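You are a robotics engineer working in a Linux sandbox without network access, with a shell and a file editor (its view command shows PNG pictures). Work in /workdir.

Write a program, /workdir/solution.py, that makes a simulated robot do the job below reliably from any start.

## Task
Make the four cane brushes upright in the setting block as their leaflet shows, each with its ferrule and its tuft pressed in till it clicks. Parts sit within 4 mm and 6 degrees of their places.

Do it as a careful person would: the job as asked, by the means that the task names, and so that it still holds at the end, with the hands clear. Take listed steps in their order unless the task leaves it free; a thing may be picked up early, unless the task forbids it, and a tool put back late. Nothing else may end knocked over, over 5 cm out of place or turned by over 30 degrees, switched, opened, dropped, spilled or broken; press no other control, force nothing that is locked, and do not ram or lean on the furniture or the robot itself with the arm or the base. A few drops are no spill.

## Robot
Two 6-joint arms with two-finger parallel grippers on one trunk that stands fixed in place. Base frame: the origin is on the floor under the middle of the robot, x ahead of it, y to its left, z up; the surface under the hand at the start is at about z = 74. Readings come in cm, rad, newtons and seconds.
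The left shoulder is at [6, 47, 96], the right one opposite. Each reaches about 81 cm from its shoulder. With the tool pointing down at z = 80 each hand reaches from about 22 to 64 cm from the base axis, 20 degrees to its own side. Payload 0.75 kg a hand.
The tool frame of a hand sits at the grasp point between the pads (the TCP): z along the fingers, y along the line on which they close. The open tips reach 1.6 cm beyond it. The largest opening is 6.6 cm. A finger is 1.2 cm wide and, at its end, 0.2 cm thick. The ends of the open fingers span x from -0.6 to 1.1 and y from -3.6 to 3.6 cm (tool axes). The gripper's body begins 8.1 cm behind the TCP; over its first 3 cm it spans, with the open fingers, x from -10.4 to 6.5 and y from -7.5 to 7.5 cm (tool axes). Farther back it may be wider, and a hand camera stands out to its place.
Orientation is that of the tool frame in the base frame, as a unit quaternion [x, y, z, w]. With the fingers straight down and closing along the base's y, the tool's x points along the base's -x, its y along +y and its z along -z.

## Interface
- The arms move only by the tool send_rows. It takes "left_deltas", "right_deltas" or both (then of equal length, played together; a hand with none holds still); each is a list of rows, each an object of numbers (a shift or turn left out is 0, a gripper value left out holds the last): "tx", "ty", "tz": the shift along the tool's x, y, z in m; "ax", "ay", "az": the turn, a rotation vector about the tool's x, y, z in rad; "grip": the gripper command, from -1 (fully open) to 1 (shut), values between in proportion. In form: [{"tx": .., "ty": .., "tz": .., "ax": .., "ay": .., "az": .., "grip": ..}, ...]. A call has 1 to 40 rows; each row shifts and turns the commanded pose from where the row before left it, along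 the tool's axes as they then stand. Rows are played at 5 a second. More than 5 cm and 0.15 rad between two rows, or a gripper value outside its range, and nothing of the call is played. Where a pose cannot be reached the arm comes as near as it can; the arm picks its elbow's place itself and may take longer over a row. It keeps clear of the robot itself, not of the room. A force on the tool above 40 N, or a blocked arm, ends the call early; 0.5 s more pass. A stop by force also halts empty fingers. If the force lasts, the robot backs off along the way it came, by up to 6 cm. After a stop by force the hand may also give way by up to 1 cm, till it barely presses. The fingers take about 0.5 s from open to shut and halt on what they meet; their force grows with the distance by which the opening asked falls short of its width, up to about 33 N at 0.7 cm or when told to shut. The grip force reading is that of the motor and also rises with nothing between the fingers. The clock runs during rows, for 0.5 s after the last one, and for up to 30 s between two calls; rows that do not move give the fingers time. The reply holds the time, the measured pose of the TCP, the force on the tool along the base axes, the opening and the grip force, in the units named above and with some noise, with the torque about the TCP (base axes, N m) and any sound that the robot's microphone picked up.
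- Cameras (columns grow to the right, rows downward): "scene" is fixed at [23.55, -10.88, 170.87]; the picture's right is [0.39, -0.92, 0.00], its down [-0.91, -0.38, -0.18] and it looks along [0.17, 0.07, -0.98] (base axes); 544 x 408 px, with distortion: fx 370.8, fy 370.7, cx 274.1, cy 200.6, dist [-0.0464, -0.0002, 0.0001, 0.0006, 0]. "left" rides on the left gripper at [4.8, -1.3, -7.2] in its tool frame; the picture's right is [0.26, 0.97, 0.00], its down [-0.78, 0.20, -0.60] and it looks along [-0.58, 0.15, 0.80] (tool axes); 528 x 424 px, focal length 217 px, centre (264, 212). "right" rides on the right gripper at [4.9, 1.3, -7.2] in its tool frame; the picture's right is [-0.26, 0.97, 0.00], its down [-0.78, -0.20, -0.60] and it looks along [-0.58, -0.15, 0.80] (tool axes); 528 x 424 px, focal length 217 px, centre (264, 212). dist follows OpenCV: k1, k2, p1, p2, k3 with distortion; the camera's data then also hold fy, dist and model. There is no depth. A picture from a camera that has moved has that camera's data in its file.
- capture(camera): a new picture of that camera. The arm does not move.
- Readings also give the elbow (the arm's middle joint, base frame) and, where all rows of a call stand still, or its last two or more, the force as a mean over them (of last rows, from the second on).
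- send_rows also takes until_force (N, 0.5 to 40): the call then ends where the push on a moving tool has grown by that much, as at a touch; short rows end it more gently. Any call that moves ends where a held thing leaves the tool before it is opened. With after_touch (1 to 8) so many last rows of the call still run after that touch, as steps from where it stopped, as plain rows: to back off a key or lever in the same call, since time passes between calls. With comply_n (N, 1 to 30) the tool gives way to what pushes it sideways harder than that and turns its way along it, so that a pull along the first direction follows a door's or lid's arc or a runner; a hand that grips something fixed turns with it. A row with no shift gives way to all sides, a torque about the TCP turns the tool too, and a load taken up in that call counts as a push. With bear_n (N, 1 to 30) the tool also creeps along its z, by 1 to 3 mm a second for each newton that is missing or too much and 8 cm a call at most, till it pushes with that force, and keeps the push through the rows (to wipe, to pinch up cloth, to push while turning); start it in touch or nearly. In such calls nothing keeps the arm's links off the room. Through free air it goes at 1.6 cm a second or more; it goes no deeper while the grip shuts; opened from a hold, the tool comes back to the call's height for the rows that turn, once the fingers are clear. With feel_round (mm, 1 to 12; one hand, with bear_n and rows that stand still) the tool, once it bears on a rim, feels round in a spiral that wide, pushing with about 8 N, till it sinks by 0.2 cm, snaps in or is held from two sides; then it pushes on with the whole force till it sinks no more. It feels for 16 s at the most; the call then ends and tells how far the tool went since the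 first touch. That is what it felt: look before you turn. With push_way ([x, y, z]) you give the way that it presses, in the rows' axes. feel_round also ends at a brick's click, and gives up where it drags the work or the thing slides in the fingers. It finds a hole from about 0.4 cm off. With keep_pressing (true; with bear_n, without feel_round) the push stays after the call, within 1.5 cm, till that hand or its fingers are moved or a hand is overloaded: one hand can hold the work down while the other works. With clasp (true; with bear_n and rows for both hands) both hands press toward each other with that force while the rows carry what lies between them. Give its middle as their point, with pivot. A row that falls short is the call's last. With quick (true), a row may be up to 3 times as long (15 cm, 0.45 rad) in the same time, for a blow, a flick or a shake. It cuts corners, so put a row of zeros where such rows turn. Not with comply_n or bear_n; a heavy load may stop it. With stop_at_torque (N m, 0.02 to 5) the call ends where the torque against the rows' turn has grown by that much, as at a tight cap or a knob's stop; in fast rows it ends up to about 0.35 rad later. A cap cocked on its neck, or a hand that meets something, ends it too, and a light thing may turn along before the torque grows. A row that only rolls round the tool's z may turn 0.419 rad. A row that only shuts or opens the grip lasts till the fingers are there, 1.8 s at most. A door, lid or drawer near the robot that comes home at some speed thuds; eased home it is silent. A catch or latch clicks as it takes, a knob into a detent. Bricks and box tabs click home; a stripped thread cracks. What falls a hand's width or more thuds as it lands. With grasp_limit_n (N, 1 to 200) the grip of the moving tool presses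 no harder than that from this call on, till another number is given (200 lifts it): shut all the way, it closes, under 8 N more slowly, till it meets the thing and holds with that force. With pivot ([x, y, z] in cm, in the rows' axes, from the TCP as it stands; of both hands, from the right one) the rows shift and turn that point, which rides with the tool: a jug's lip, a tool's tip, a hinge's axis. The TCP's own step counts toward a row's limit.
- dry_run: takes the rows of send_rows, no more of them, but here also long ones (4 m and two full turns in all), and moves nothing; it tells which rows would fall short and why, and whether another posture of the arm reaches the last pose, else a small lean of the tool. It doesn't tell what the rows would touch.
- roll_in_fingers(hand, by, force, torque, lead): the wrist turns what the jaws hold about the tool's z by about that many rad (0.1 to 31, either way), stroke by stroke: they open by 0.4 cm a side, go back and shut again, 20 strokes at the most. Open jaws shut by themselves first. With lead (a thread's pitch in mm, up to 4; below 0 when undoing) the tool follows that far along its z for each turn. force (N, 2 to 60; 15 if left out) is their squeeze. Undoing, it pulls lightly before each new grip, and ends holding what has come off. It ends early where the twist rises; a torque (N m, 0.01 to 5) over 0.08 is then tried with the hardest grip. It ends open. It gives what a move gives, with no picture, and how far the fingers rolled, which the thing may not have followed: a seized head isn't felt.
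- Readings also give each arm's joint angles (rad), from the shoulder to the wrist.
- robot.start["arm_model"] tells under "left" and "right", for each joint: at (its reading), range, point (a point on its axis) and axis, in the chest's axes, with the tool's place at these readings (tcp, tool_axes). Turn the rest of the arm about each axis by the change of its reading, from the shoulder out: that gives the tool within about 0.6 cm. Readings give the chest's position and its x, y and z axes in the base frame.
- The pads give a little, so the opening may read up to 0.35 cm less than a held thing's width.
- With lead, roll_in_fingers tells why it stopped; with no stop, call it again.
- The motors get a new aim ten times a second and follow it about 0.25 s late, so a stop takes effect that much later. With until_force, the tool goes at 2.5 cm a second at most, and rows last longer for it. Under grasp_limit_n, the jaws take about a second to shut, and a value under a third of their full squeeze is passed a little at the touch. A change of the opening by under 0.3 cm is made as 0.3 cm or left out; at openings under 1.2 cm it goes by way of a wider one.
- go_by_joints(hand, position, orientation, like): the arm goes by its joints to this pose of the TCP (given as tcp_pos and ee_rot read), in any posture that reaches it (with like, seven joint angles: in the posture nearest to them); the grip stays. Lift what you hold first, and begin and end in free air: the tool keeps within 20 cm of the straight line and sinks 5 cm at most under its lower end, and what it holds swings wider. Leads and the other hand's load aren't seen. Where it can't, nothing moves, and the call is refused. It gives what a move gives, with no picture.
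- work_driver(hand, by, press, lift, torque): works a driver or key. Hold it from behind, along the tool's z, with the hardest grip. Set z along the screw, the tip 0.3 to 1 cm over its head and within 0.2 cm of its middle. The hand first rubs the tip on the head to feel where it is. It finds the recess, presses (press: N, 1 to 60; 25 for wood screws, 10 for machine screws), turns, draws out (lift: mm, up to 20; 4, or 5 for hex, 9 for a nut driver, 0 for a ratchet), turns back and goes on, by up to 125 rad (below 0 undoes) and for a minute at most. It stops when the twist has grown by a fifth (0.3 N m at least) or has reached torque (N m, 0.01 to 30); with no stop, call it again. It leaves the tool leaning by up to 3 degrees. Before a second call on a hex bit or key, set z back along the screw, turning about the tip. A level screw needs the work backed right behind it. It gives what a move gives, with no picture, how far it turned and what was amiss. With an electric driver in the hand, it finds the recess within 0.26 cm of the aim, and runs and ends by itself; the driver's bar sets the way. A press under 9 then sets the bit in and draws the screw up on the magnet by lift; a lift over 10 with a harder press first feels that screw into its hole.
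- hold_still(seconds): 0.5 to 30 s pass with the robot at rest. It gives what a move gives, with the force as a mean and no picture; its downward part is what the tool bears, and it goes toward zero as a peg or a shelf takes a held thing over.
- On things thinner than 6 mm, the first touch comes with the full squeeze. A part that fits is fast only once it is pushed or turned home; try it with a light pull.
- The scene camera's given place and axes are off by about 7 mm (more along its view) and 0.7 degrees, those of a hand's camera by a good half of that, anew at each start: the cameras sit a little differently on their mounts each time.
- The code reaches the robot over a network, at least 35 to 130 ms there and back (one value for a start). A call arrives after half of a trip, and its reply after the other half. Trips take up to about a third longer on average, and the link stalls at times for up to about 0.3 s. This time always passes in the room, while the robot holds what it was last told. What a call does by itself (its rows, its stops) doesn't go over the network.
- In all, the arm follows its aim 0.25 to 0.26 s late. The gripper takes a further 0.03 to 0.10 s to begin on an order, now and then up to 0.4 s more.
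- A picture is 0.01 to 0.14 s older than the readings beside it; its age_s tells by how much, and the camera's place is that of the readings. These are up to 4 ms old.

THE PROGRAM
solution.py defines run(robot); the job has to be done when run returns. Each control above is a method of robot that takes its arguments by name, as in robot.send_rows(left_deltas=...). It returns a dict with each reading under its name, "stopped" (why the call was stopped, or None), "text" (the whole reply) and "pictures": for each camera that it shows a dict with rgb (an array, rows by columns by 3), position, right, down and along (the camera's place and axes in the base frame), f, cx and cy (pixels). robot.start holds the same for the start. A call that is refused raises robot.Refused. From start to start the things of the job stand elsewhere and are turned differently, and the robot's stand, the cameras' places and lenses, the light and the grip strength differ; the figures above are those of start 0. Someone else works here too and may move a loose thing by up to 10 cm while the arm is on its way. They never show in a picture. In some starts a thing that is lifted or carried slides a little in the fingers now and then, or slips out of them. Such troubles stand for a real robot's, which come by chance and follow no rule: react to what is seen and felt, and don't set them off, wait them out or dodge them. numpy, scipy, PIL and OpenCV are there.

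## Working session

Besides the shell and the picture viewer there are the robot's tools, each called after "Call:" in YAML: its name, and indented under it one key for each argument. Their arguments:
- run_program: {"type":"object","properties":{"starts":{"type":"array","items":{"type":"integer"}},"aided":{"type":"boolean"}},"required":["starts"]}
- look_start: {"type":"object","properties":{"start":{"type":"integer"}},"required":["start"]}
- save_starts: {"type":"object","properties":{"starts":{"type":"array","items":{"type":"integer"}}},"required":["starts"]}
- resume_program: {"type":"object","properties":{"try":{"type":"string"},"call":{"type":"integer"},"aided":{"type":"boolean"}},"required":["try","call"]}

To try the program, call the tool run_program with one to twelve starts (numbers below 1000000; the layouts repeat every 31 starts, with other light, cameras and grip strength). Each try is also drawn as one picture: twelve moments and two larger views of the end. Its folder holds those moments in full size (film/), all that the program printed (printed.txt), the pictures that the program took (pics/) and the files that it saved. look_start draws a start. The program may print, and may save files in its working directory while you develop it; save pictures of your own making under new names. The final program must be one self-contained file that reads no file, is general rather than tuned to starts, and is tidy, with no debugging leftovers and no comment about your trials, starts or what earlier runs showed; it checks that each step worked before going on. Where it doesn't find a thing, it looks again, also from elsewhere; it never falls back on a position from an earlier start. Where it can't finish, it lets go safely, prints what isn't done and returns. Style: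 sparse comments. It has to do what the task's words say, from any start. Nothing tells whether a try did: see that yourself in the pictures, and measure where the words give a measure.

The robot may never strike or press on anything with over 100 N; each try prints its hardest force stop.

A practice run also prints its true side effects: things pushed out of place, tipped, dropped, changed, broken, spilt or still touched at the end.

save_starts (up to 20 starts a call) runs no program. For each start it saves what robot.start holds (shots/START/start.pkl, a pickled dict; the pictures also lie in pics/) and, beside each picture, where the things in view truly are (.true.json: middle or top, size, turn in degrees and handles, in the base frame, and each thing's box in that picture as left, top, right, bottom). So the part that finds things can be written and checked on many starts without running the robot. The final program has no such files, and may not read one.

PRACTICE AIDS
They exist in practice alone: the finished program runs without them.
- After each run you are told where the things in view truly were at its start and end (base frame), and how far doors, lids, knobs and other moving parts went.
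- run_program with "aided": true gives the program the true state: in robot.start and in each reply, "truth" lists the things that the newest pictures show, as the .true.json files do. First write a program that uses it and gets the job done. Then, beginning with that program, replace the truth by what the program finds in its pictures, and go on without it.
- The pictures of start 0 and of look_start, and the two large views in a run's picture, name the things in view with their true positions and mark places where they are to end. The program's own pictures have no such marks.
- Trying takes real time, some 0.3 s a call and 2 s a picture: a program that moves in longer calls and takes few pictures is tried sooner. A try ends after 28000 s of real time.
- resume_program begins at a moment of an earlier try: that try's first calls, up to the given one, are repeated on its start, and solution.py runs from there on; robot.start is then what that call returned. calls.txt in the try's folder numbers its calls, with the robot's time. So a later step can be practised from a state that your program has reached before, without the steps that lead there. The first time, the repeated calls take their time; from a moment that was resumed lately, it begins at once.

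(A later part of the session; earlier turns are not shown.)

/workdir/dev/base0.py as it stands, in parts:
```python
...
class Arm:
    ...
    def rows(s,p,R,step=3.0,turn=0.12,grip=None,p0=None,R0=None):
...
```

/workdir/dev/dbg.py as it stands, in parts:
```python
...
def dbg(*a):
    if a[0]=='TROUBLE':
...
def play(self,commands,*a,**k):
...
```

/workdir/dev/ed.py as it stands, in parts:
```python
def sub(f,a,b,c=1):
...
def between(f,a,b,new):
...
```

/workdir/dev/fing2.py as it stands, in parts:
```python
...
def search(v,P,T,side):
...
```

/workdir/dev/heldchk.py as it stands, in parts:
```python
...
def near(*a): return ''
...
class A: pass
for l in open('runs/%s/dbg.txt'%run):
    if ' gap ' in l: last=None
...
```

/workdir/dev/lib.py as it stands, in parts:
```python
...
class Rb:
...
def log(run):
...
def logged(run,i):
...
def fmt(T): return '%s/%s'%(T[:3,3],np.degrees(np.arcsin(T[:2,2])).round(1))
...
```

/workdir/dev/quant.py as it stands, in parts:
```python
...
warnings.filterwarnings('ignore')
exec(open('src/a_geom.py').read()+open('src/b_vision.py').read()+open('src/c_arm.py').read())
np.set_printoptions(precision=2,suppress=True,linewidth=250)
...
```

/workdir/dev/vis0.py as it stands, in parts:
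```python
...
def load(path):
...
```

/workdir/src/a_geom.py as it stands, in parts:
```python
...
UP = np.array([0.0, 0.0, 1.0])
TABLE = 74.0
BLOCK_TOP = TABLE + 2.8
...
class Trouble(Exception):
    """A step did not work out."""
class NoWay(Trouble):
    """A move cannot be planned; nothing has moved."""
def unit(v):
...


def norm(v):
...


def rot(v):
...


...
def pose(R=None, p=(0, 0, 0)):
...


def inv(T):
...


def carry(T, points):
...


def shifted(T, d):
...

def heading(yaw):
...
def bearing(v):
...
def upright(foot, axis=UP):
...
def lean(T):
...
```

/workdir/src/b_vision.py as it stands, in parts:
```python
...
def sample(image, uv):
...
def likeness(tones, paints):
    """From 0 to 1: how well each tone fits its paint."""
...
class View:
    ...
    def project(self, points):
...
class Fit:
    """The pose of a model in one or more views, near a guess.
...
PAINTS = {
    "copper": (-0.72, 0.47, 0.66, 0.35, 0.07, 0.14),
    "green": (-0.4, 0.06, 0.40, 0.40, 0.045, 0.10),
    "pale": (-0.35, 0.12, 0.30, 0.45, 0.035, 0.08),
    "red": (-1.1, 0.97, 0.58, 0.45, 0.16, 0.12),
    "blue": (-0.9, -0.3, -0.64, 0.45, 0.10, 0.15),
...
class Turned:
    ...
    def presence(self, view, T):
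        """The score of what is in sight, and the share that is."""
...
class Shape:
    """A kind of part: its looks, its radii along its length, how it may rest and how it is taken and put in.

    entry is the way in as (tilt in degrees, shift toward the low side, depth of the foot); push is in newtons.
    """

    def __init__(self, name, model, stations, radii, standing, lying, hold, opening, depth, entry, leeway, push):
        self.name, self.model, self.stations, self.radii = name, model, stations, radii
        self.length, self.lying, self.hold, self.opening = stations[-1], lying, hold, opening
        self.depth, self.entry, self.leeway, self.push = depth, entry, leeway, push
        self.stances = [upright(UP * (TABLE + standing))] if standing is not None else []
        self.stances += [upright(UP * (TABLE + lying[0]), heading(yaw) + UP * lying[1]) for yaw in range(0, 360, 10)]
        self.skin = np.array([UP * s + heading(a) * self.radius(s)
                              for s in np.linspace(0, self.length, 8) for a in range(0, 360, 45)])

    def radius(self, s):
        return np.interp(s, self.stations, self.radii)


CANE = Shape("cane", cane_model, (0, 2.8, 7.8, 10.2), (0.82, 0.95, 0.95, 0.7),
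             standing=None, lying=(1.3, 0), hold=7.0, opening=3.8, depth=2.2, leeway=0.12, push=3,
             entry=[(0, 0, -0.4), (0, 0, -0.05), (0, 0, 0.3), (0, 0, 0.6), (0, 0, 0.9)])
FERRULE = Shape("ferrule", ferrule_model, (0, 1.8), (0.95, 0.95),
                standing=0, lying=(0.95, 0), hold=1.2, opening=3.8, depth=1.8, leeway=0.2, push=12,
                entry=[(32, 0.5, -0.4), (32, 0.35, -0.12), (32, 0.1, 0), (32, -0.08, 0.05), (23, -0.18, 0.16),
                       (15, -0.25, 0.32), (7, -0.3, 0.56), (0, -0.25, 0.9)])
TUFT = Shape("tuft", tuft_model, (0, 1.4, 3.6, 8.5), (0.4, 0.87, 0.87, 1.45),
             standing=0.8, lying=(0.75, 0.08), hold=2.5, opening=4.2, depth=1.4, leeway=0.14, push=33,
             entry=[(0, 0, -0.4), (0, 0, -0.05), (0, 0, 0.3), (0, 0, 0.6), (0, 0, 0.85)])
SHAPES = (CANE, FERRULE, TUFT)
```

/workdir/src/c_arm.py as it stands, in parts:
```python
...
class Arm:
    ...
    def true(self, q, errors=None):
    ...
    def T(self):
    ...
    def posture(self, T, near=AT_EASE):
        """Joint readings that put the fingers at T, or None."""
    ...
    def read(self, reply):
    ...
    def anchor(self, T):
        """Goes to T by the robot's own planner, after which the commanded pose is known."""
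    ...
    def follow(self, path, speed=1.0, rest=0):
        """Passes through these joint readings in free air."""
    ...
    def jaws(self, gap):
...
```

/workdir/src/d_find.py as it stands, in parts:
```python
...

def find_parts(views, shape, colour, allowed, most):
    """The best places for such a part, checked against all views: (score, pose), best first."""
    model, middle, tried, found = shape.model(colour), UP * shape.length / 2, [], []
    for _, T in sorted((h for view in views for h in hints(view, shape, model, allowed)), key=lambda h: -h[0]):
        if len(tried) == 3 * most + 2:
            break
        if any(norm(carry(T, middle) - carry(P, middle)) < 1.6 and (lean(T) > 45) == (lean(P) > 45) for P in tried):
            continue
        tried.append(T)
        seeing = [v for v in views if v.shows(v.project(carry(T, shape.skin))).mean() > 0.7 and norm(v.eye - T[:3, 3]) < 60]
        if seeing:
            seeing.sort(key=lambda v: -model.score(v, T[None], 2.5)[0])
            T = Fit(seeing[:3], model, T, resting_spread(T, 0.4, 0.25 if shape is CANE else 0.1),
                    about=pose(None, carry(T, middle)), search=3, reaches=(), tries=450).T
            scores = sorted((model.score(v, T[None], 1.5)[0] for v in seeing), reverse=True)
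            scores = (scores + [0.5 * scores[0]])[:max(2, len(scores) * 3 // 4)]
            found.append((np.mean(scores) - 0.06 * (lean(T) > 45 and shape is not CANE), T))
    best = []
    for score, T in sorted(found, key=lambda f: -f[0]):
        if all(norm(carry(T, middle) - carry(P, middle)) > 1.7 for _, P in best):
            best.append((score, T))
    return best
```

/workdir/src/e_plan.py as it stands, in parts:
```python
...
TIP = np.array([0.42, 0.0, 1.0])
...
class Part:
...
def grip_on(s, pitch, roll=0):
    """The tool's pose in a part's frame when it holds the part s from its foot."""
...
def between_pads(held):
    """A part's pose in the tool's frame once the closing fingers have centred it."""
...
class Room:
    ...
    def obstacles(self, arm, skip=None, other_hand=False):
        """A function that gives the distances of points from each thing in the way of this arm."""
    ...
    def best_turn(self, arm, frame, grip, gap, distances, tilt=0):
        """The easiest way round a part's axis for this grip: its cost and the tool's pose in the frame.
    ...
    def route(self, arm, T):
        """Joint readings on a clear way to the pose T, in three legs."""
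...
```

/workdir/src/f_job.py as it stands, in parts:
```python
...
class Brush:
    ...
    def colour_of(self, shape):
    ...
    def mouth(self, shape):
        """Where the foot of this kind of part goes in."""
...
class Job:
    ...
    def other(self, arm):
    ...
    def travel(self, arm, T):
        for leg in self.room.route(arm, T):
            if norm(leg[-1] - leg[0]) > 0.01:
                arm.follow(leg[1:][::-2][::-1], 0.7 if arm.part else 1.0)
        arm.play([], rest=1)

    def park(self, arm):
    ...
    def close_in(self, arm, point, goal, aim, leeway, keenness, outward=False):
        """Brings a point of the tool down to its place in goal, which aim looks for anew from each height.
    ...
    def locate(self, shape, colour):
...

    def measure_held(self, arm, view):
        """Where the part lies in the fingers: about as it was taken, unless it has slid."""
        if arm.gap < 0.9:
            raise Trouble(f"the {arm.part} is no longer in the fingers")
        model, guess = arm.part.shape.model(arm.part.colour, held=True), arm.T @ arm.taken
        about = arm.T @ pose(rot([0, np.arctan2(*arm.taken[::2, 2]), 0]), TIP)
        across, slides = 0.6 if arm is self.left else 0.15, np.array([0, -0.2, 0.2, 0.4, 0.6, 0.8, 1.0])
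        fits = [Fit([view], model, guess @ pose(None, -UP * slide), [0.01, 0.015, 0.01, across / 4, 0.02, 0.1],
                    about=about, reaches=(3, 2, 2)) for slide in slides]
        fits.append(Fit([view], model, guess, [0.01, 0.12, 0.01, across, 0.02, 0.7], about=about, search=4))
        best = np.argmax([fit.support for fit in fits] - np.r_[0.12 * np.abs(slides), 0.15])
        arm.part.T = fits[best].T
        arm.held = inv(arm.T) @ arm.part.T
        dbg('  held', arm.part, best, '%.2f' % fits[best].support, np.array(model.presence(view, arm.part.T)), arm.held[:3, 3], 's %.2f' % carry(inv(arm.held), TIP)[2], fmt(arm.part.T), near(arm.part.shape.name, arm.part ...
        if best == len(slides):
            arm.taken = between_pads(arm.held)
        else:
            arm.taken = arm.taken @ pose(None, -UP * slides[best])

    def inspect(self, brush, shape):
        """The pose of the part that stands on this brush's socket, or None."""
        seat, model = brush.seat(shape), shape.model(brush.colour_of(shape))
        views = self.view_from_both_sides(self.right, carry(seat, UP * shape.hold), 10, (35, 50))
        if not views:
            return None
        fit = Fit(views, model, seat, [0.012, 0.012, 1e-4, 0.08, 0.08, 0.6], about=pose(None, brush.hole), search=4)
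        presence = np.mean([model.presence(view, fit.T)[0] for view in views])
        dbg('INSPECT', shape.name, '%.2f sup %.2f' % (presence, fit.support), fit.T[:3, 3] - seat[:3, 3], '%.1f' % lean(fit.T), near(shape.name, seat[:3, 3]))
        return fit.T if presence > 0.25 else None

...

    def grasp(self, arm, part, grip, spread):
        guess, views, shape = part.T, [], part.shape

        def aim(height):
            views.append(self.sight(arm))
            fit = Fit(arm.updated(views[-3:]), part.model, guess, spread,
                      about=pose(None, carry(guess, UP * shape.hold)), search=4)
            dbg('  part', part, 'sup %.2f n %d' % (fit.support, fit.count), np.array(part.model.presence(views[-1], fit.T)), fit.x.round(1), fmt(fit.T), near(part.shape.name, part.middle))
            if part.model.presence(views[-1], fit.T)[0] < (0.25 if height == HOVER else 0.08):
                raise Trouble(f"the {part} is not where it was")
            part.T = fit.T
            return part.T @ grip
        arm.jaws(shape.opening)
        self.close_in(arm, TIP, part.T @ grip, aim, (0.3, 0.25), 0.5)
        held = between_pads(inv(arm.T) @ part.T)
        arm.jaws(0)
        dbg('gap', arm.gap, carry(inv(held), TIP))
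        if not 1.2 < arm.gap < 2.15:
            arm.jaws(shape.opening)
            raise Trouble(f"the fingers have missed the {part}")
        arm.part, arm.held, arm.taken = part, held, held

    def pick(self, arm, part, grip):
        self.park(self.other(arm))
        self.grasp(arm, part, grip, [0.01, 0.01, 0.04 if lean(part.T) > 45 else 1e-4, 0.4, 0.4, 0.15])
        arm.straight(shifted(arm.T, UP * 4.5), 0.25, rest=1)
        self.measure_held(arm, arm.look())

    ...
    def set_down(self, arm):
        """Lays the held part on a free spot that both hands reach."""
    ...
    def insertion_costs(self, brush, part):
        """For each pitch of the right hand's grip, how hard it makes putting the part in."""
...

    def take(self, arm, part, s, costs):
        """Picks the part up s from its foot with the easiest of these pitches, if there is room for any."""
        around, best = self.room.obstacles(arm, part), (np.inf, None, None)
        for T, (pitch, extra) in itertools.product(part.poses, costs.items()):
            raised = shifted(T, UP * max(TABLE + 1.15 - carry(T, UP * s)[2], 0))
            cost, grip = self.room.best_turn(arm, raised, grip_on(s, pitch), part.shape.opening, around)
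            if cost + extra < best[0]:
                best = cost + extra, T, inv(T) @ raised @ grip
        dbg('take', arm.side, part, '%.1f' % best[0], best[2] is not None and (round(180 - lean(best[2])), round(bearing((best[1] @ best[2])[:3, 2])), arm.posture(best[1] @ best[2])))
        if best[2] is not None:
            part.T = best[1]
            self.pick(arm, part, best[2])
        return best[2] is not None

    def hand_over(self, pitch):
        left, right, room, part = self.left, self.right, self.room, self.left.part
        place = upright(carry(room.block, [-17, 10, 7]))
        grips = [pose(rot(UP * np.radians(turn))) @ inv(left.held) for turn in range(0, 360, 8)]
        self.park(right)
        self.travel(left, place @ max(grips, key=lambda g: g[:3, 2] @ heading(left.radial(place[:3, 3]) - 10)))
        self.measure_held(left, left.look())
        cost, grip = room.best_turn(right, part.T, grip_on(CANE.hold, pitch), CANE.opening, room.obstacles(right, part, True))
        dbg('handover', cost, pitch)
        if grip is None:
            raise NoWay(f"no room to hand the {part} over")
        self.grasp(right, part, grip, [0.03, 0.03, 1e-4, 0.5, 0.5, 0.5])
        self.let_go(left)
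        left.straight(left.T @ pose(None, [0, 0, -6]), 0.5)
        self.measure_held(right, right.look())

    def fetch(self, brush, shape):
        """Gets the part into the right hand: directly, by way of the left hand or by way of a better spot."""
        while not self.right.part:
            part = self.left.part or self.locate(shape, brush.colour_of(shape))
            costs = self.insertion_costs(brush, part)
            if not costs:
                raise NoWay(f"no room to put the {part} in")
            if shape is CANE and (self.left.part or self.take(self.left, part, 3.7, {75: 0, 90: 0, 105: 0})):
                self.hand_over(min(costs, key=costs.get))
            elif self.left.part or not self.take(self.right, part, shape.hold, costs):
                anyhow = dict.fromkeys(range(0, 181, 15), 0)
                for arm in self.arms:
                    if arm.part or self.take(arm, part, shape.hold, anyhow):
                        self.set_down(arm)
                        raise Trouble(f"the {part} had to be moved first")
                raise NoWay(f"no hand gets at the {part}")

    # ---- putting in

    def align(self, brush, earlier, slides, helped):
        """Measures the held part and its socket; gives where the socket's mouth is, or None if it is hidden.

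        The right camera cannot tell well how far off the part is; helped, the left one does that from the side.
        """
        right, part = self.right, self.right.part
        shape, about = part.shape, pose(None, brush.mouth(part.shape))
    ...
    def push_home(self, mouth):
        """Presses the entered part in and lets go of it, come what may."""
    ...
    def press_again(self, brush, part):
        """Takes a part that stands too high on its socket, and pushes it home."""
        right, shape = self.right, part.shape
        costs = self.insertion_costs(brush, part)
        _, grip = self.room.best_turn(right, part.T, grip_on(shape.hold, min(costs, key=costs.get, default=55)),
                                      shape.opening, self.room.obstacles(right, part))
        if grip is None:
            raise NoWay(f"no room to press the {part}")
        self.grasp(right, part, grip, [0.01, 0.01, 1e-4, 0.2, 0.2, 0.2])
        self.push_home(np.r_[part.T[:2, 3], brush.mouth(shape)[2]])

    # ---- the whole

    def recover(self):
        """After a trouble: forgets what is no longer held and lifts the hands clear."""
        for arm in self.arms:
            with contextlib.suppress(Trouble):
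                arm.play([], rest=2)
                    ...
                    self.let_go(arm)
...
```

```bash
cd /workdir && cat > dev/reach.py <<'E'
import sys
exec(open('dev/lib.py').read())
def truth_pose(t,length):
    c=np.array(t['centre'],float); a=heading(t['yaw']+90) if t['tilt']>45 else UP
    return upright(c-a*length/2,a)
for s in map(int,sys.argv[1:]):
    R=Rb(s); J=Job(R); room=J.room; a=J.left; room.block=pose(None,[60.7,-8,BLOCK_TOP]); room.leaflet=pose(rot(UP*np.radians(-10)),[70.4,-15,74.5]); th={}
    for f in glob.glob(f'shots/{s}/pics/*.true.json'):
        d=json.load(open(f))
        for t in (d if isinstance(d,list) else d['things']): th[t['name'],tuple(t['centre'])]=t
    room.parts=[Part(CANE,t['name'].split('-')[0],shifted(truth_pose(t,10.2),[0.3,0,-0.15])) for t in th.values() if 'bound' in t['name']]
    p=max(room.parts,key=lambda p:norm(p.middle-a.pivots[1])); print(s,p,fmt(p.T),p.middle)
    for others in (True,False):
        if not others: room.parts=[p]
        around=room.obstacles(a,p)
        for sv in (2,3.7,5.1,7):
            row=''
            for pitch in range(30,151,15):
                c,g=room.best_turn(a,p.T,grip_on(sv,pitch),3.8,around)
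                row+=' %3d:%s'%(pitch,'   -      ' if g is None else '%4.1f/%2d/%.1f'%(c,np.degrees(np.arcsin(abs((p.T@g)[2,1]))),a.posture(p.T@g)[2]))
            print(sv,row)
E
python3 dev/reach.py 18 25; python3 - <<'E'
import cv2
im=cv2.imread('/workdir/runs/032_start49/v0212.png')[::-1,::-1]; im2=cv2.imread('/workdir/runs/032_start49/v0209.png')
import numpy as np
ims=[im]+([im2[::-1,::-1]] if im2 is not None else [])
cv2.imwrite('/workdir/v/m.png',cv2.resize(np.hstack(ims),None,fx=1.4,fy=1.4,interpolation=cv2.INTER_CUBIC))
E
```

```text
18 black cane [64.74 20.89 75.35]/[  4. -86.] [65.1  15.8  75.35]
2   30:   -        45:   -        60:   -        75:   -        90:   -       105:   -       120:   -       135:   -       150:   -      
3.7   30:   -        45:   -        60:   -        75:   -        90:   -       105:   -       120:   -       135:   -       150:   -      
5.1   30:   -        45:   -        60:   -        75:   -        90:   -       105:   -       120:   -       135:   -       150:   -      
7   30:   -        45:   -        60:   -        75:   -        90:   -       105:   -       120:   -       135:   -       150:   -      
2   30:   -        45:   -        60:   -        75:   -        90:   -       105:   -       120:   -       135:   -       150:   -      
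3.7   30:   -        45:   -        60:   -        75:   -        90:   -       105:   -       120:   -       135:   -       150:   -      
5.1   30:   -        45:   -        60:   -        75:   -        90:   -       105:   -       120:   -       135:   -       150:   -      
7   30:   -        45:   -        60:   -        75:   -        90:   -       105:   -       120:   -       135:   -       150:   -      
25 black cane [61.58 18.25 75.35]/[-18. -72.] [60.   13.4  75.35]
2   30:   -        45:   -        60:   -        75:   -        90: 5.5/12/0.7 105:   -       120:   -       135:   -       150:   -      
3.7   30:   -        45:   -        60:   -        75:   -        90: 6.5/12/0.6 105:   -       120:   -       135:   -       150:   -      
5.1   30:   -        45:   -        60:   -        75:   -        90: 7.8/12/0.6 105:   -       120:   -       135:   -       150:   -      
7   30:   -        45:   -        60:   -        75:   -        90:   -       105:   -       120:   -       135:   -       150:   -      
2   30:   -        45:   -        60:   -        75:   -        90: 4.8/12/0.7 105:   -       120:   -       135:   -       150:   -      
3.7   30:   -        45:   -        60:   -        75:   -        90: 5.8/12/0.6 105:   -       120:   -       135:   -       150:   -      
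5.1   30:   -        45:   -        60:   -        75:   -        90: 7.1/12/0.6 105:   -       120:   -       135:   -       150:   -      
7   30:   -        45:   -        60:   -        75:   -        90:   -       105:   -       120:   -       135:   -       150:   -      
```

View /workdir/v/m.png

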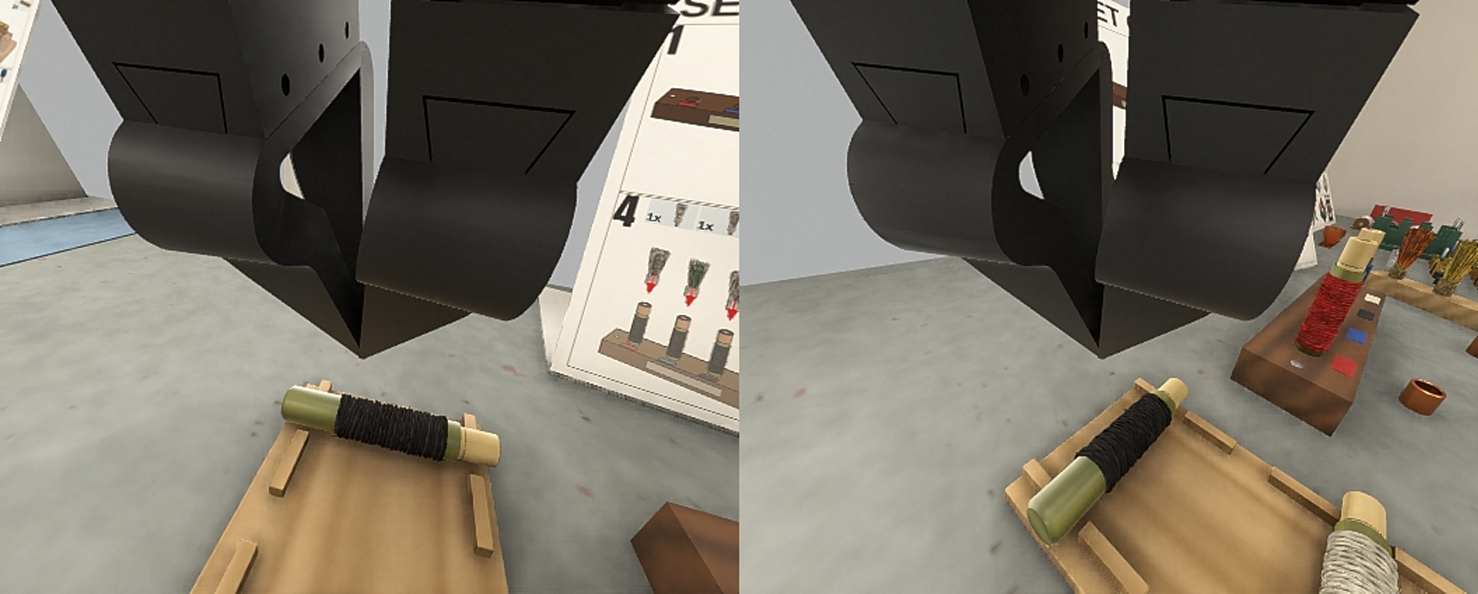

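```bash
cd /workdir && python3 - <<'E'
import re,glob,numpy as np
n=0;rows=[]
for f in sorted(glob.glob('runs/02[5-9]_start*/dbg.txt')+glob.glob('runs/03*_start*/dbg.txt')):
    for l in open(f):
        m=re.search(r'#(\d+)   held (\w+ )?(cane|ferrule|tuft) .*\]/\[(.*?)\] <\[.*?\] (-?\d+) (\d+)>',l)
        if not m: continue
        a=np.sin(np.radians([float(x) for x in m[4].split()]))
        est=np.degrees(np.arcsin(min(1,np.hypot(a[0],a[1])))) if len(a)==2 or a[2]>0.7 else np.degrees(np.arccos(a[2]))
        n+=1; d=int(m[6])-est
        if abs(d)>5.5 and abs(180-int(m[6])-est)>5.5: rows.append('%s #%s %s est %.0f true %s'%(f.split('/')[1],m[1],m[3],est,m[6]))
print(n); print('\n'.join(rows))
E
```

```text
1557
026_start1 #123 ferrule est 6 true 0
026_start1 #131 ferrule est 36 true 29
026_start1 #158 ferrule est 19 true 26
027_start0 #65 cane est 15 true 2
027_start0 #120 cane est 8 true 1
027_start0 #139 cane est 8 true 2
027_start0 #158 cane est 9 true 2
027_start0 #170 cane est 13 true 2
027_start0 #190 cane est 8 true 2
027_start0 #234 cane est 11 true 2
027_start10 #79 cane est 13 true 1
027_start10 #91 cane est 18 true 1
027_start10 #95 cane est 10 true 1
027_start19 #45 cane est 82 true 90
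027_start25 #84 cane est 15 true 1
027_start25 #92 cane est 14 true 0
027_start25 #96 cane est 15 true 0
027_start25 #130 cane est 15 true 1
027_start25 #134 cane est 13 true 2
027_start25 #172 cane est 13 true 3
027_start3 #82 cane est 7 true 0
027_start3 #94 cane est 7 true 0
027_start3 #109 cane est 7 true 0
027_start3 #190 cane est 8 true 1
027_start30 #66 cane est 9 true 2
027_start30 #75 cane est 9 true 2
027_start30 #79 cane est 8 true 2
027_start30 #83 cane est 9 true 1
027_start9 #65 cane est 12 true 1
027_start9 #82 cane est 9 true 1
027_start9 #132 cane est 8 true 1
027_start9 #151 cane est 7 true 1
027_start9 #163 cane est 14 true 1
027_start9 #182 cane est 9 true 1
027_start9 #201 cane est 8 true 1
027_start9 #209 cane est 8 true 1
027_start9 #232 cane est 7 true 1
032_start29 #160 cane est 0 true 51
032_start29 #187 cane est 1 true 65
032_start29 #205 cane est 0 true 65
032_start49 #610 tuft est 15 true 4
032_start49 #614 tuft est 14 true 4
032_start49 #621 tuft est 1 true 19
032_start49 #625 tuft est 1 true 19
032_start49 #633 tuft est 2 true 19
032_start56 #877 tuft est 11 true 0
```

```bash
cd /workdir && cat > dev/bore.py <<'E'
import sys,re
exec(open('dev/lib.py').read()); cv2.setNumThreads(1)
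for run in sys.argv[1:]:
    D=log(run); ids=sorted(D['views']); out=[]
    for l in open('runs/%s/dbg.txt'%run):
        m=re.search(r'#(\d+)   examined ferrule .*\]/\[.*\] \[(.*?)\]/\[(.*?)\] <\[.*\] (-?\d+) (\d+)>',l)
        if not m: continue
        p=np.array(m[2].split(),float); a=np.sin(np.radians(np.array(m[3].split(),float))); top=p+a*0.9+0.9*UP; i=int(m[1]); k=ids.index(i)
        for j in ids[k-1:k+1]:
            V=logged(run,j); pts=np.array([top+0.3*heading(x) for x in (0,90,180,270)]+[top]); t=sample(V.tones,V.project(pts))
            wall=top-0.9*UP+0.95*unit((V.eye-top)*[1,1,0]); w=sample(V.tones,V.project(wall[None]))[0]
            out.append('%s(%.1f %.2f %.2f|%.1f b%.1f c%.1f)'%('L' if int(m[5])>45 else '',*t.mean(0),w[0],likeness(t,np.array(PAINTS['bore'])).mean(),likeness(t,np.array(PAINTS['copper'])).mean()))
    print(run,*out[:6])
E
python3 dev/bore.py 032_start15 032_start12 032_start20 032_start29 032_start49 032_start52 032_start56 032_start59
```

```text
032_start15 (-1.3 0.49 0.71|-0.7 b0.3 c0.9) (-1.3 0.52 0.75|-0.8 b0.3 c0.8) (-1.2 0.54 0.75|-0.7 b0.2 c0.8) (-1.3 0.50 0.75|-0.8 b0.3 c0.8) (-1.2 0.54 0.77|-0.7 b0.2 c0.8) (-1.3 0.51 0.75|-0.8 b0.3 c0.8)
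032_start12 (-1.3 0.49 0.73|-0.7 b0.3 c0.9) (-1.3 0.58 0.86|-0.7 b0.2 c0.5) (-1.3 0.51 0.75|-0.7 b0.3 c0.8) (-1.3 0.54 0.80|-0.8 b0.2 c0.7) (-1.3 0.53 0.74|-0.6 b0.3 c0.8) (-1.3 0.52 0.77|-0.8 b0.2 c0.8)
032_start20 (-1.4 0.61 0.93|-0.7 b0.1 c0.4) (-1.5 0.39 0.59|-0.9 b0.6 c0.6) (-1.4 0.61 0.86|-0.7 b0.1 c0.4) (-1.4 0.59 0.86|-0.7 b0.1 c0.5) (-1.3 0.57 0.83|-0.7 b0.2 c0.6) (-1.5 0.57 0.81|-0.8 b0.2 c0.5)
032_start29 (-1.3 0.47 0.70|-0.8 b0.4 c0.8) (-1.3 0.48 0.71|-0.8 b0.4 c0.9) (-1.3 0.49 0.71|-0.7 b0.3 c0.9) (-1.4 0.48 0.69|-0.8 b0.4 c0.8) (-1.3 0.49 0.72|-0.7 b0.3 c0.8) (-1.3 0.47 0.69|-0.8 b0.4 c0.9)
032_start49 (-1.4 0.53 0.76|-0.7 b0.2 c0.7) (-1.3 0.51 0.77|-0.8 b0.3 c0.8) (-1.4 0.50 0.73|-0.9 b0.3 c0.8) (-1.3 0.50 0.73|-0.8 b0.3 c0.8) (-1.4 0.48 0.70|-0.7 b0.4 c0.6) (-1.3 0.47 0.68|-0.8 b0.4 c0.8)
032_start52 (-1.5 0.54 0.76|-0.8 b0.2 c0.6) (-1.5 0.54 0.81|-0.8 b0.2 c0.5) (-1.5 0.55 0.80|-0.8 b0.2 c0.6) (-1.7 0.49 0.68|-0.9 b0.3 c0.5) (-1.5 0.53 0.77|-0.9 b0.2 c0.6) (-1.5 0.50 0.71|-0.9 b0.3 c0.6)
032_start56 (-1.3 0.50 0.72|-0.7 b0.3 c0.9) (-1.4 0.51 0.76|-0.9 b0.3 c0.7) (-1.2 0.48 0.73|-0.7 b0.3 c0.9) (-1.3 0.49 0.71|-0.8 b0.3 c0.9) (-1.4 0.50 0.74|-0.8 b0.3 c0.8) (-1.2 0.52 0.72|-0.7 b0.3 c0.9)
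032_start59 (-1.2 0.53 0.74|-0.7 b0.3 c0.8) (-1.3 0.51 0.77|-0.7 b0.3 c0.8) (-0.9 0.45 0.67|-0.6 b0.3 c0.8) (-1.1 0.42 0.57|-0.7 b0.6 c0.8) (-1.2 0.48 0.72|-0.7 b0.3 c0.9) (-1.2 0.36 0.48|-0.8 b0.7 c0.7)
```

```bash
cd /workdir && cat dev/ed.py && python3 - <<'E'
exec(open('dev/ed.py').read())
# shapes
sub('src/b_vision.py','''    entry is the way in as (tilt in degrees, shift toward the low side, depth of the foot); push is in newtons.
    """

    def __init__(self, name, model, stations, radii, standing, lying, hold, opening, depth, entry, leeway, push):
        self.name, self.model, self.stations, self.radii = name, model, stations, radii
        self.length, self.lying, self.hold, self.opening = stations[-1], lying, hold, opening
''','''    holds are distances from the foot at which to take it. approaches are (opening, height of the fingers over
    their usual place, cost). entry is the way in as (tilt in degrees, shift toward the low side, depth of the foot).
    push is in newtons.
    """

    def __init__(self, name, model, stations, radii, standing, lying, holds, approaches, depth, entry, leeway, push):
        self.name, self.model, self.stations, self.radii = name, model, stations, radii
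        self.length, self.lying, self.holds, self.hold, self.approaches = stations[-1], lying, holds, holds[0], approaches
''')
sub('src/b_vision.py','''standing=None, lying=(1.3, 0), hold=7.0, opening=3.8, depth=2.2, leeway=0.12, push=3,
''','''standing=None, lying=(1.3, 0), depth=2.2, leeway=0.12, push=3,
             holds=(7.0, 3.7), approaches=[(3.8, 0, 0), (3.1, 0.2, 4)],
''')
sub('src/b_vision.py','''standing=0, lying=(0.95, 0), hold=1.2, opening=3.8, depth=1.8, leeway=0.2, push=12,
''','''standing=0, lying=(0.95, 0), depth=1.8, leeway=0.2, push=12,
                holds=(1.2,), approaches=[(3.8, 0, 0), (3.1, 0.1, 4)],
''')
sub('src/b_vision.py','''standing=0.8, lying=(0.75, 0.08), hold=2.5, opening=4.2, depth=1.4, leeway=0.14, push=33,
''','''standing=0.8, lying=(0.75, 0.08), depth=1.4, leeway=0.14, push=33,
             holds=(2.5,), approaches=[(5.6, 0, 0), (4.9, 0, 0.7), (4.2, 0, 2)],
''')
# ferrule stance
sub('src/d_find.py','''def find_parts(''','''def unlikeliness(views, shape, T):
    """Ferrules and tufts mostly stand, and only a ferrule that stands is dark on top."""
    lying = lean(T) > 45
    if shape is not FERRULE:
        return 0.06 * (lying and shape is TUFT)
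    top = carry(T, [UP * shape.length / 2]) + UP * shape.length / 2
    darkness = -1 - np.median([sample(view.tones, view.project(top))[0, 0] for view in views])
    return np.clip(darkness if lying else -darkness, 0, 0.25) + 0.03 * lying


def find_parts(''')
sub('src/d_find.py','''np.mean(scores) - 0.06 * (lean(T) > 45 and shape is not CANE), T))''','''np.mean(scores) - unlikeliness(seeing, shape, T), T))''')
f='src/f_job.py'
sub(f,'''        for leg in self.room.route(arm, T):
            if norm(leg[-1] - leg[0]) > 0.01:
                arm.follow(leg[1:][::-2][::-1], 0.7 if arm.part else 1.0)
        arm.play([], rest=1)
''','''        """Takes a clear way to T, and another one if the arm falls short on it."""
        for last in (False, False, True):
            if arm.astray:
                arm.anchor(arm.T)
            try:
                for leg in self.room.route(arm, T):
                    if norm(leg[-1] - leg[0]) > 0.01:
                        arm.follow(leg[1:][::-2][::-1], 0.7 if arm.part else 1.0)
                return arm.play([], rest=1)
            except Trouble:
                if last or not arm.astray:
                    raise
''')
between(f,'    def measure_held(','    def inspect(','''    def measure_held(self, arm, view):
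        """Where the part lies in the fingers: about as it was taken, unless it has slid or swung round."""
        part = arm.part
        if arm.gap < 0.9:
            raise Trouble(f"the {part} is no longer in the fingers")
        model, guess = part.shape.model(part.colour, held=True), arm.T @ arm.taken
        about = arm.T @ pose(rot([0, np.arctan2(*arm.taken[::2, 2]), 0]), TIP)
        across, slides = 0.15 if arm is self.left else 0.04, np.array([0, -0.2, 0.2, 0.4, 0.6, 0.8, 1.0])
        fits = [Fit([view], model, guess @ pose(None, -UP * slide), [0.01, 0.015, 0.01, across, 0.02, 0.1],
                    about=about, reaches=(3, 2, 2)) for slide in slides]
        best = np.argmax([fit.support for fit in fits] - 0.12 * np.abs(slides))
        part.T, arm.taken = fits[best].T, arm.taken @ pose(None, -UP * slides[best])
        arm.held, presence = inv(arm.T) @ part.T, model.presence(view, part.T)[0]
        dbg('  held', arm.part, best, '%.2f' % fits[best].support, np.array(model.presence(view, arm.part.T)), arm.held[:3, 3], 's %.2f' % carry(inv(arm.held), TIP)[2], fmt(arm.part.T), near(arm.part.shape.name, arm.part.middle))
        if fits[best].support + presence < 0.4:
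            swung = Fit([view], model, guess, [0.01, 0.6, 0.01, 0.2, 0.02, 0.6], about=about, search=6, tries=6000)
            dbg('  SWUNG', '%.2f' % swung.support, np.array(model.presence(view, swung.T)), swung.x, fmt(swung.T))
            if swung.support + model.presence(view, swung.T)[0] > 0.65:
                part.T = swung.T
                arm.held = arm.taken = between_pads(inv(arm.T) @ part.T)
                raise Trouble(f"the {part} has shifted in the fingers")

''')
sub(f,'def grasp(self, arm, part, grip, spread):','def grasp(self, arm, part, grip, opening, spread):')
sub(f,'''        arm.jaws(shape.opening)
        self.close_in(''','''        arm.jaws(opening)
        self.close_in(''')
sub(f,'''            arm.jaws(shape.opening)
            raise''','''            arm.jaws(opening)
            raise''')
sub(f,'''    def pick(self, arm, part, grip):
        self.park(self.other(arm))
        self.grasp(arm, part, grip, [''','''    def pick(self, arm, part, grip, opening):
        self.park(self.other(arm))
        self.grasp(arm, part, grip, opening, [''')
between(f,'    def take(','    def hand_over(','''    def easiest_grip(self, arm, part, s, costs):
        """Of the grips s from the foot with these pitches: the part's pose, the grip and the opening, or None."""
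        around, best = self.room.obstacles(arm, part, other_hand=part is self.other(arm).part), (np.inf, None)
        for T, (opening, lift, price), pitch in itertools.product(part.poses, part.shape.approaches, costs):
            if price + costs[pitch] < best[0]:
                raised = shifted(T, UP * max(TABLE + 1.15 - carry(T, UP * s)[2], lift))
                cost, grip = self.room.best_turn(arm, raised, grip_on(s, pitch), opening, around)
                if cost + price + costs[pitch] < best[0]:
                    best = cost + price + costs[pitch], (T, inv(T) @ raised @ grip, opening)
        dbg('take', arm.side, part, '%.1f' % best[0], best[1] is not None and (round(180 - lean(best[1][1])), round(bearing((best[1][0] @ best[1][1])[:3, 2])), best[1][2], arm.posture(best[1][0] @ best[1][1])))
        return best[1]

    def take(self, arm, part, s, costs):
        """Picks the part up, if there is room for that."""
        way = self.easiest_grip(arm, part, s, costs)
        if way:
            part.T = way[0]
            self.pick(arm, part, *way[1:])
        return bool(way)

    def take_upright(self, part, pitch, spread):
        """The right hand takes hold of a part that stands on its socket or in the left hand."""
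        way = self.easiest_grip(self.right, part, part.shape.hold, {pitch: 0})
        if not way:
            raise NoWay(f"no room to take hold of the {part}")
        self.grasp(self.right, part, *way[1:], spread)

''')
sub(f,'''        cost, grip = room.best_turn(right, part.T, grip_on(CANE.hold, pitch), CANE.opening, room.obstacles(right, part, True))
        dbg('handover', cost, pitch)
        if grip is None:
            raise NoWay(f"no room to hand the {part} over")
        self.grasp(right, part, grip, [0.03, 0.03, 1e-4, 0.5, 0.5, 0.5])
''','''        self.take_upright(left.part, pitch, [0.03, 0.03, 1e-4, 0.5, 0.5, 0.5])
''')
sub(f,'''        left, right, room, part = self.left, self.right, self.room, self.left.part
        place = upright(carry(room.block, [-17, 10, 7]))''','''        left, right = self.arms
        place = upright(carry(self.room.block, [-17, 10, 7]))''')
between(f,'        while not self.right.part:','    # ---- putting in','''        left, right = self.arms
        while not right.part:
            part = left.part or self.locate(shape, brush.colour_of(shape))
            costs = self.insertion_costs(brush, part)
            if not costs:
                raise NoWay(f"no room to put the {part} in")
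            if shape is CANE and not left.part:
                self.take(left, part, CANE.holds[1], {75: 0, 90: 0, 105: 0})
            if shape is CANE and left.part and abs(left.held[2, 2]) < 0.37:
                self.hand_over(min(costs, key=costs.get))
            elif left.part or not self.take(right, part, shape.hold, costs):
                anyhow = dict.fromkeys(range(0, 181, 15), 0)
                for arm, s in itertools.product(self.arms, shape.holds[::-1]):
                    if arm.part or self.take(arm, part, s, anyhow):
                        self.set_down(arm)
                        raise Trouble(f"the {part} had to be moved first")
                raise NoWay(f"no hand gets at the {part}")

''')
between(f,'        right, shape = self.right, part.shape\n        costs = self.insertion_costs','    # ---- the whole','''        costs = self.insertion_costs(brush, part)
        self.take_upright(part, min(costs, key=costs.get, default=55), [0.01, 0.01, 1e-4, 0.2, 0.2, 0.2])
        self.push_home(np.r_[part.T[:2, 3], brush.mouth(part.shape)[2]])

''')
E
grep -n "opening" src/*.py | cut -c1-150; cat dev/mock.py | head -80
```

```text
def sub(f,a,b,c=1):
    s=open(f).read(); assert a in s,(f,a); open(f,'w').write(s.replace(a,b) if c==0 else s.replace(a,b,c))
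def between(f,a,b,new):
    s=open(f).read(); i=s.index(a); j=s.index(b,i) if b else len(s); open(f,'w').write(s[:i]+new+s[j:])
src/b_vision.py:259:    a dark opening in the top; its near edge then stands in for the top's outline.
src/b_vision.py:361:    holds are distances from the foot at which to take it. approaches are (opening, height of the fingers over
src/f_job.py:223:    def grasp(self, arm, part, grip, opening, spread):
src/f_job.py:235:        arm.jaws(opening)
src/f_job.py:241:            arm.jaws(opening)
src/f_job.py:245:    def pick(self, arm, part, grip, opening):
src/f_job.py:247:        self.grasp(arm, part, grip, opening, [0.01, 0.01, 0.04 if lean(part.T) > 45 else 1e-4, 0.4, 0.4, 0.15])
src/f_job.py:284:        """Of the grips s from the foot with these pitches: the part's pose, the grip and the opening, or None."""
src/f_job.py:286:        for T, (opening, lift, price), pitch in itertools.product(part.poses, part.shape.approaches, costs):
src/f_job.py:289:                cost, grip = self.room.best_turn(arm, raised, grip_on(s, pitch), opening, around)
src/f_job.py:291:                    best = cost + price + costs[pitch], (T, inv(T) @ raised @ grip, opening)
"""python3 dev/mock.py START [drop rate]: runs solution.py on a kinematic fake with oracle vision"""
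import sys,os,pickle,json,glob,time
S=int(sys.argv[1]); RATE=float(sys.argv[2]) if len(sys.argv)>2 else 0
src=open('/workdir/solution.py').read(); os.makedirs('/workdir/runs/off%d'%S,exist_ok=True); os.chdir('/workdir/runs/off%d'%S)
exec(compile(src,'solution.py','exec')); cv2.setNumThreads(1); cv2.imwrite=lambda *a:0
rng=np.random.default_rng(S); B=pose(None,[60.7,-8,BLOCK_TOP]); W=[]; th={}
for f in glob.glob(f'/workdir/shots/{S}/pics/*.true.json'):
    d=json.load(open(f))
    for t in (d if isinstance(d,list) else d['things']): th[t['name'],tuple(t['centre'])]=t
for t in th.values():
    n=t['name']; k=(CANE,n.split('-')[0]) if 'bound' in n else (FERRULE,'') if 'ferrule' in n else (TUFT,n.split()[0]) if n.endswith('tuft') else None
    if k: a=heading(t['yaw']+90) if t['tilt']>45 else UP; W.append(Part(*k,upright(np.array(t['centre'])-a*k[0].length/2,a)))
class Fake:
    class Refused(Exception): pass
    def __init__(s):
        s.start=pickle.load(open(f'/workdir/shots/{S}/start.pkl','rb')); s.A={k:Arm(s,k) for k in ('left','right')}; s.t=0; s.hold={}
        for a in s.A.values(): a.c=a.q.copy()
    def reply(s,text='',stopped=None):
        r=dict(text=text,stopped=stopped,time_s=s.t)
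        for k,a in s.A.items():
            T=a.T; r.update({k+'_joint angles':np.insert(a.q,2,0),k+'_finger_gap':a.gap,k+'_tcp_pos':T[:3,3],k+'_ee_rot':Rotation.from_matrix(T[:3,:3]).as_quat(),k+'_ft_force':[0,0,0]})
        return r
    def go_by_joints(s,hand,position,orientation,like):
        a=s.A[hand]; a.q=np.array(like)[JOINTS]; a.c=a.q.copy(); return s.reply()
    def fall(s,p):
        for y in HOLES:
            seat=Brush('red',carry(B,[0,y,0])).seat(p.shape)
            if norm((p.T[:3,3]-seat[:3,3])[:2])<.4 and p.T[2,3]<seat[2,3]+p.shape.depth-.3: p.T=shifted(seat,UP*.5*(rng.random()<RATE*10)); return
        st=p.shape.stances[0] if p.shape is FERRULE and lean(p.T)<10 and p.T[2,3]<75 else p.shape.stances[1+rng.integers(35)]
        m=p.middle; m[0]=min(m[0],51); p.T=shifted(st,(m-carry(st,UP*p.shape.length/2))*[1,1,0])
    def send_rows(s,**k):
        (side,rows),=k.items(); side=side[:-7]; a=s.A[side]; T=a.chain(a.c)[0]; text=''; assert 0<len(rows)<=40
        for r in rows:
            v=np.array([r.get(x,0) for x in ROW_KEYS]); assert norm(v[:3])<=.05 and norm(v[3:])<=.15,v
            T=T@pose(rot(v[3:]),v[:3]*100); c=a.unchain(T,a.c); assert c is not None; c=2*c-a.unchain(a.chain(c)[0],c); c+=a.unchain(T,c)-a.unchain(a.chain(c)[0],c); a.c=c; s.t+=.2
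            lo,hi=(a.lead(w*np.ones(6),c) for w in (-1,1)); a.q=np.clip(a.q,c-hi,c-lo)
        s.t+=.5; g=(1-rows[-1]['grip'])/2*6.6
        if side in s.hold:
            p,H=s.hold[side]; z0=p.T[2,3]; p.T=a.T@H
            for y in HOLES:
                seat=Brush('red',carry(B,[0,y,0])).seat(p.shape); d=seat[:3,3]-p.T[:3,3]
                if norm(d[:2])<1.3 and abs(d[2])<6 and lean(p.T)<12 and d[2]>-p.shape.depth+.5:
                    q=a.posture(shifted(a.T,np.r_[d[:2],max(d[2],0)]),a.q); a.q=q if q is not None else a.q; p.T=a.T@H
            if p.shape is TUFT and z0>83.45>p.T[2,3] and abs(p.T[0,3]-60.7)<.5: text='heard: snap'
            slip=len(rows)>3 and rng.random()<RATE and len(s.hold)==1
            if g>2 or slip:
                del s.hold[side]
                if not any(h[0] is p for h in s.hold.values()): s.fall(p)
                if slip: a.gap=0; a.c=a.q.copy(); return s.reply(stopped='stopped: the held thing left the tool')
        elif g<1 and a.gap>2:
            for p in W:
                if p.distance(carry(a.T,TIP)[None])[0]<.01: s.hold[side]=(p,inv(a.T)@p.T)
        a.gap=1.7 if side in s.hold else g
        return s.reply(text)
    def capture(s,camera):
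        p=dict(s.start['pictures'][camera],rgb=np.zeros((64,64,3),np.uint8))
        if camera!='scene': a=s.A[camera]; C=a.T@a.given_mount; p.update(position=C[:3,3],right=C[:3,0],down=C[:3,1],along=C[:3,2])
        return dict(s.reply(),pictures={camera:p})
def closest(T): return min(W,key=lambda p:min(norm(P[:3,3]-T[:3,3]) for P in p.poses))
class Fit:
    def __init__(s,views,model,guess,spread,**k):
        s.T=guess; s.support=.7; s.count=50; s.x=np.zeros(6); s.information=np.eye(6); p=closest(guess)
        if isinstance(model,Turned) and model.bands[0][0]<5 and norm(p.T[:3,3]-guess[:3,3])<.8: s.T=shifted(guess,p.T[:3,3]-guess[:3,3])
Turned.presence=lambda s,v,T:(.6*any(norm(P[:3,3]-T[:3,3])<.8 for P in closest(T).poses),1)
LF=pose(None,[68,0 if S==21 else -8,74.5]); find_fixture=lambda v,m,h:(200,B if m is BLOCK else LF); read_marks=lambda v,b:dict(enumerate(TUFT_FOR)); Arm.calibrate=lambda s:True
find_parts=lambda views,shape,colour,allowed,most:[(.7,p.T) for p in W if p.shape is shape and p.colour==colour and allowed(p.middle[None])[0]]
t=time.time(); R=Fake(); run(R); print('robot %.0f s, cpu %.0f s'%(R.t,time.time()-t)); os.system('grep -A14 Traceback dbg.txt | tail -14')
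```

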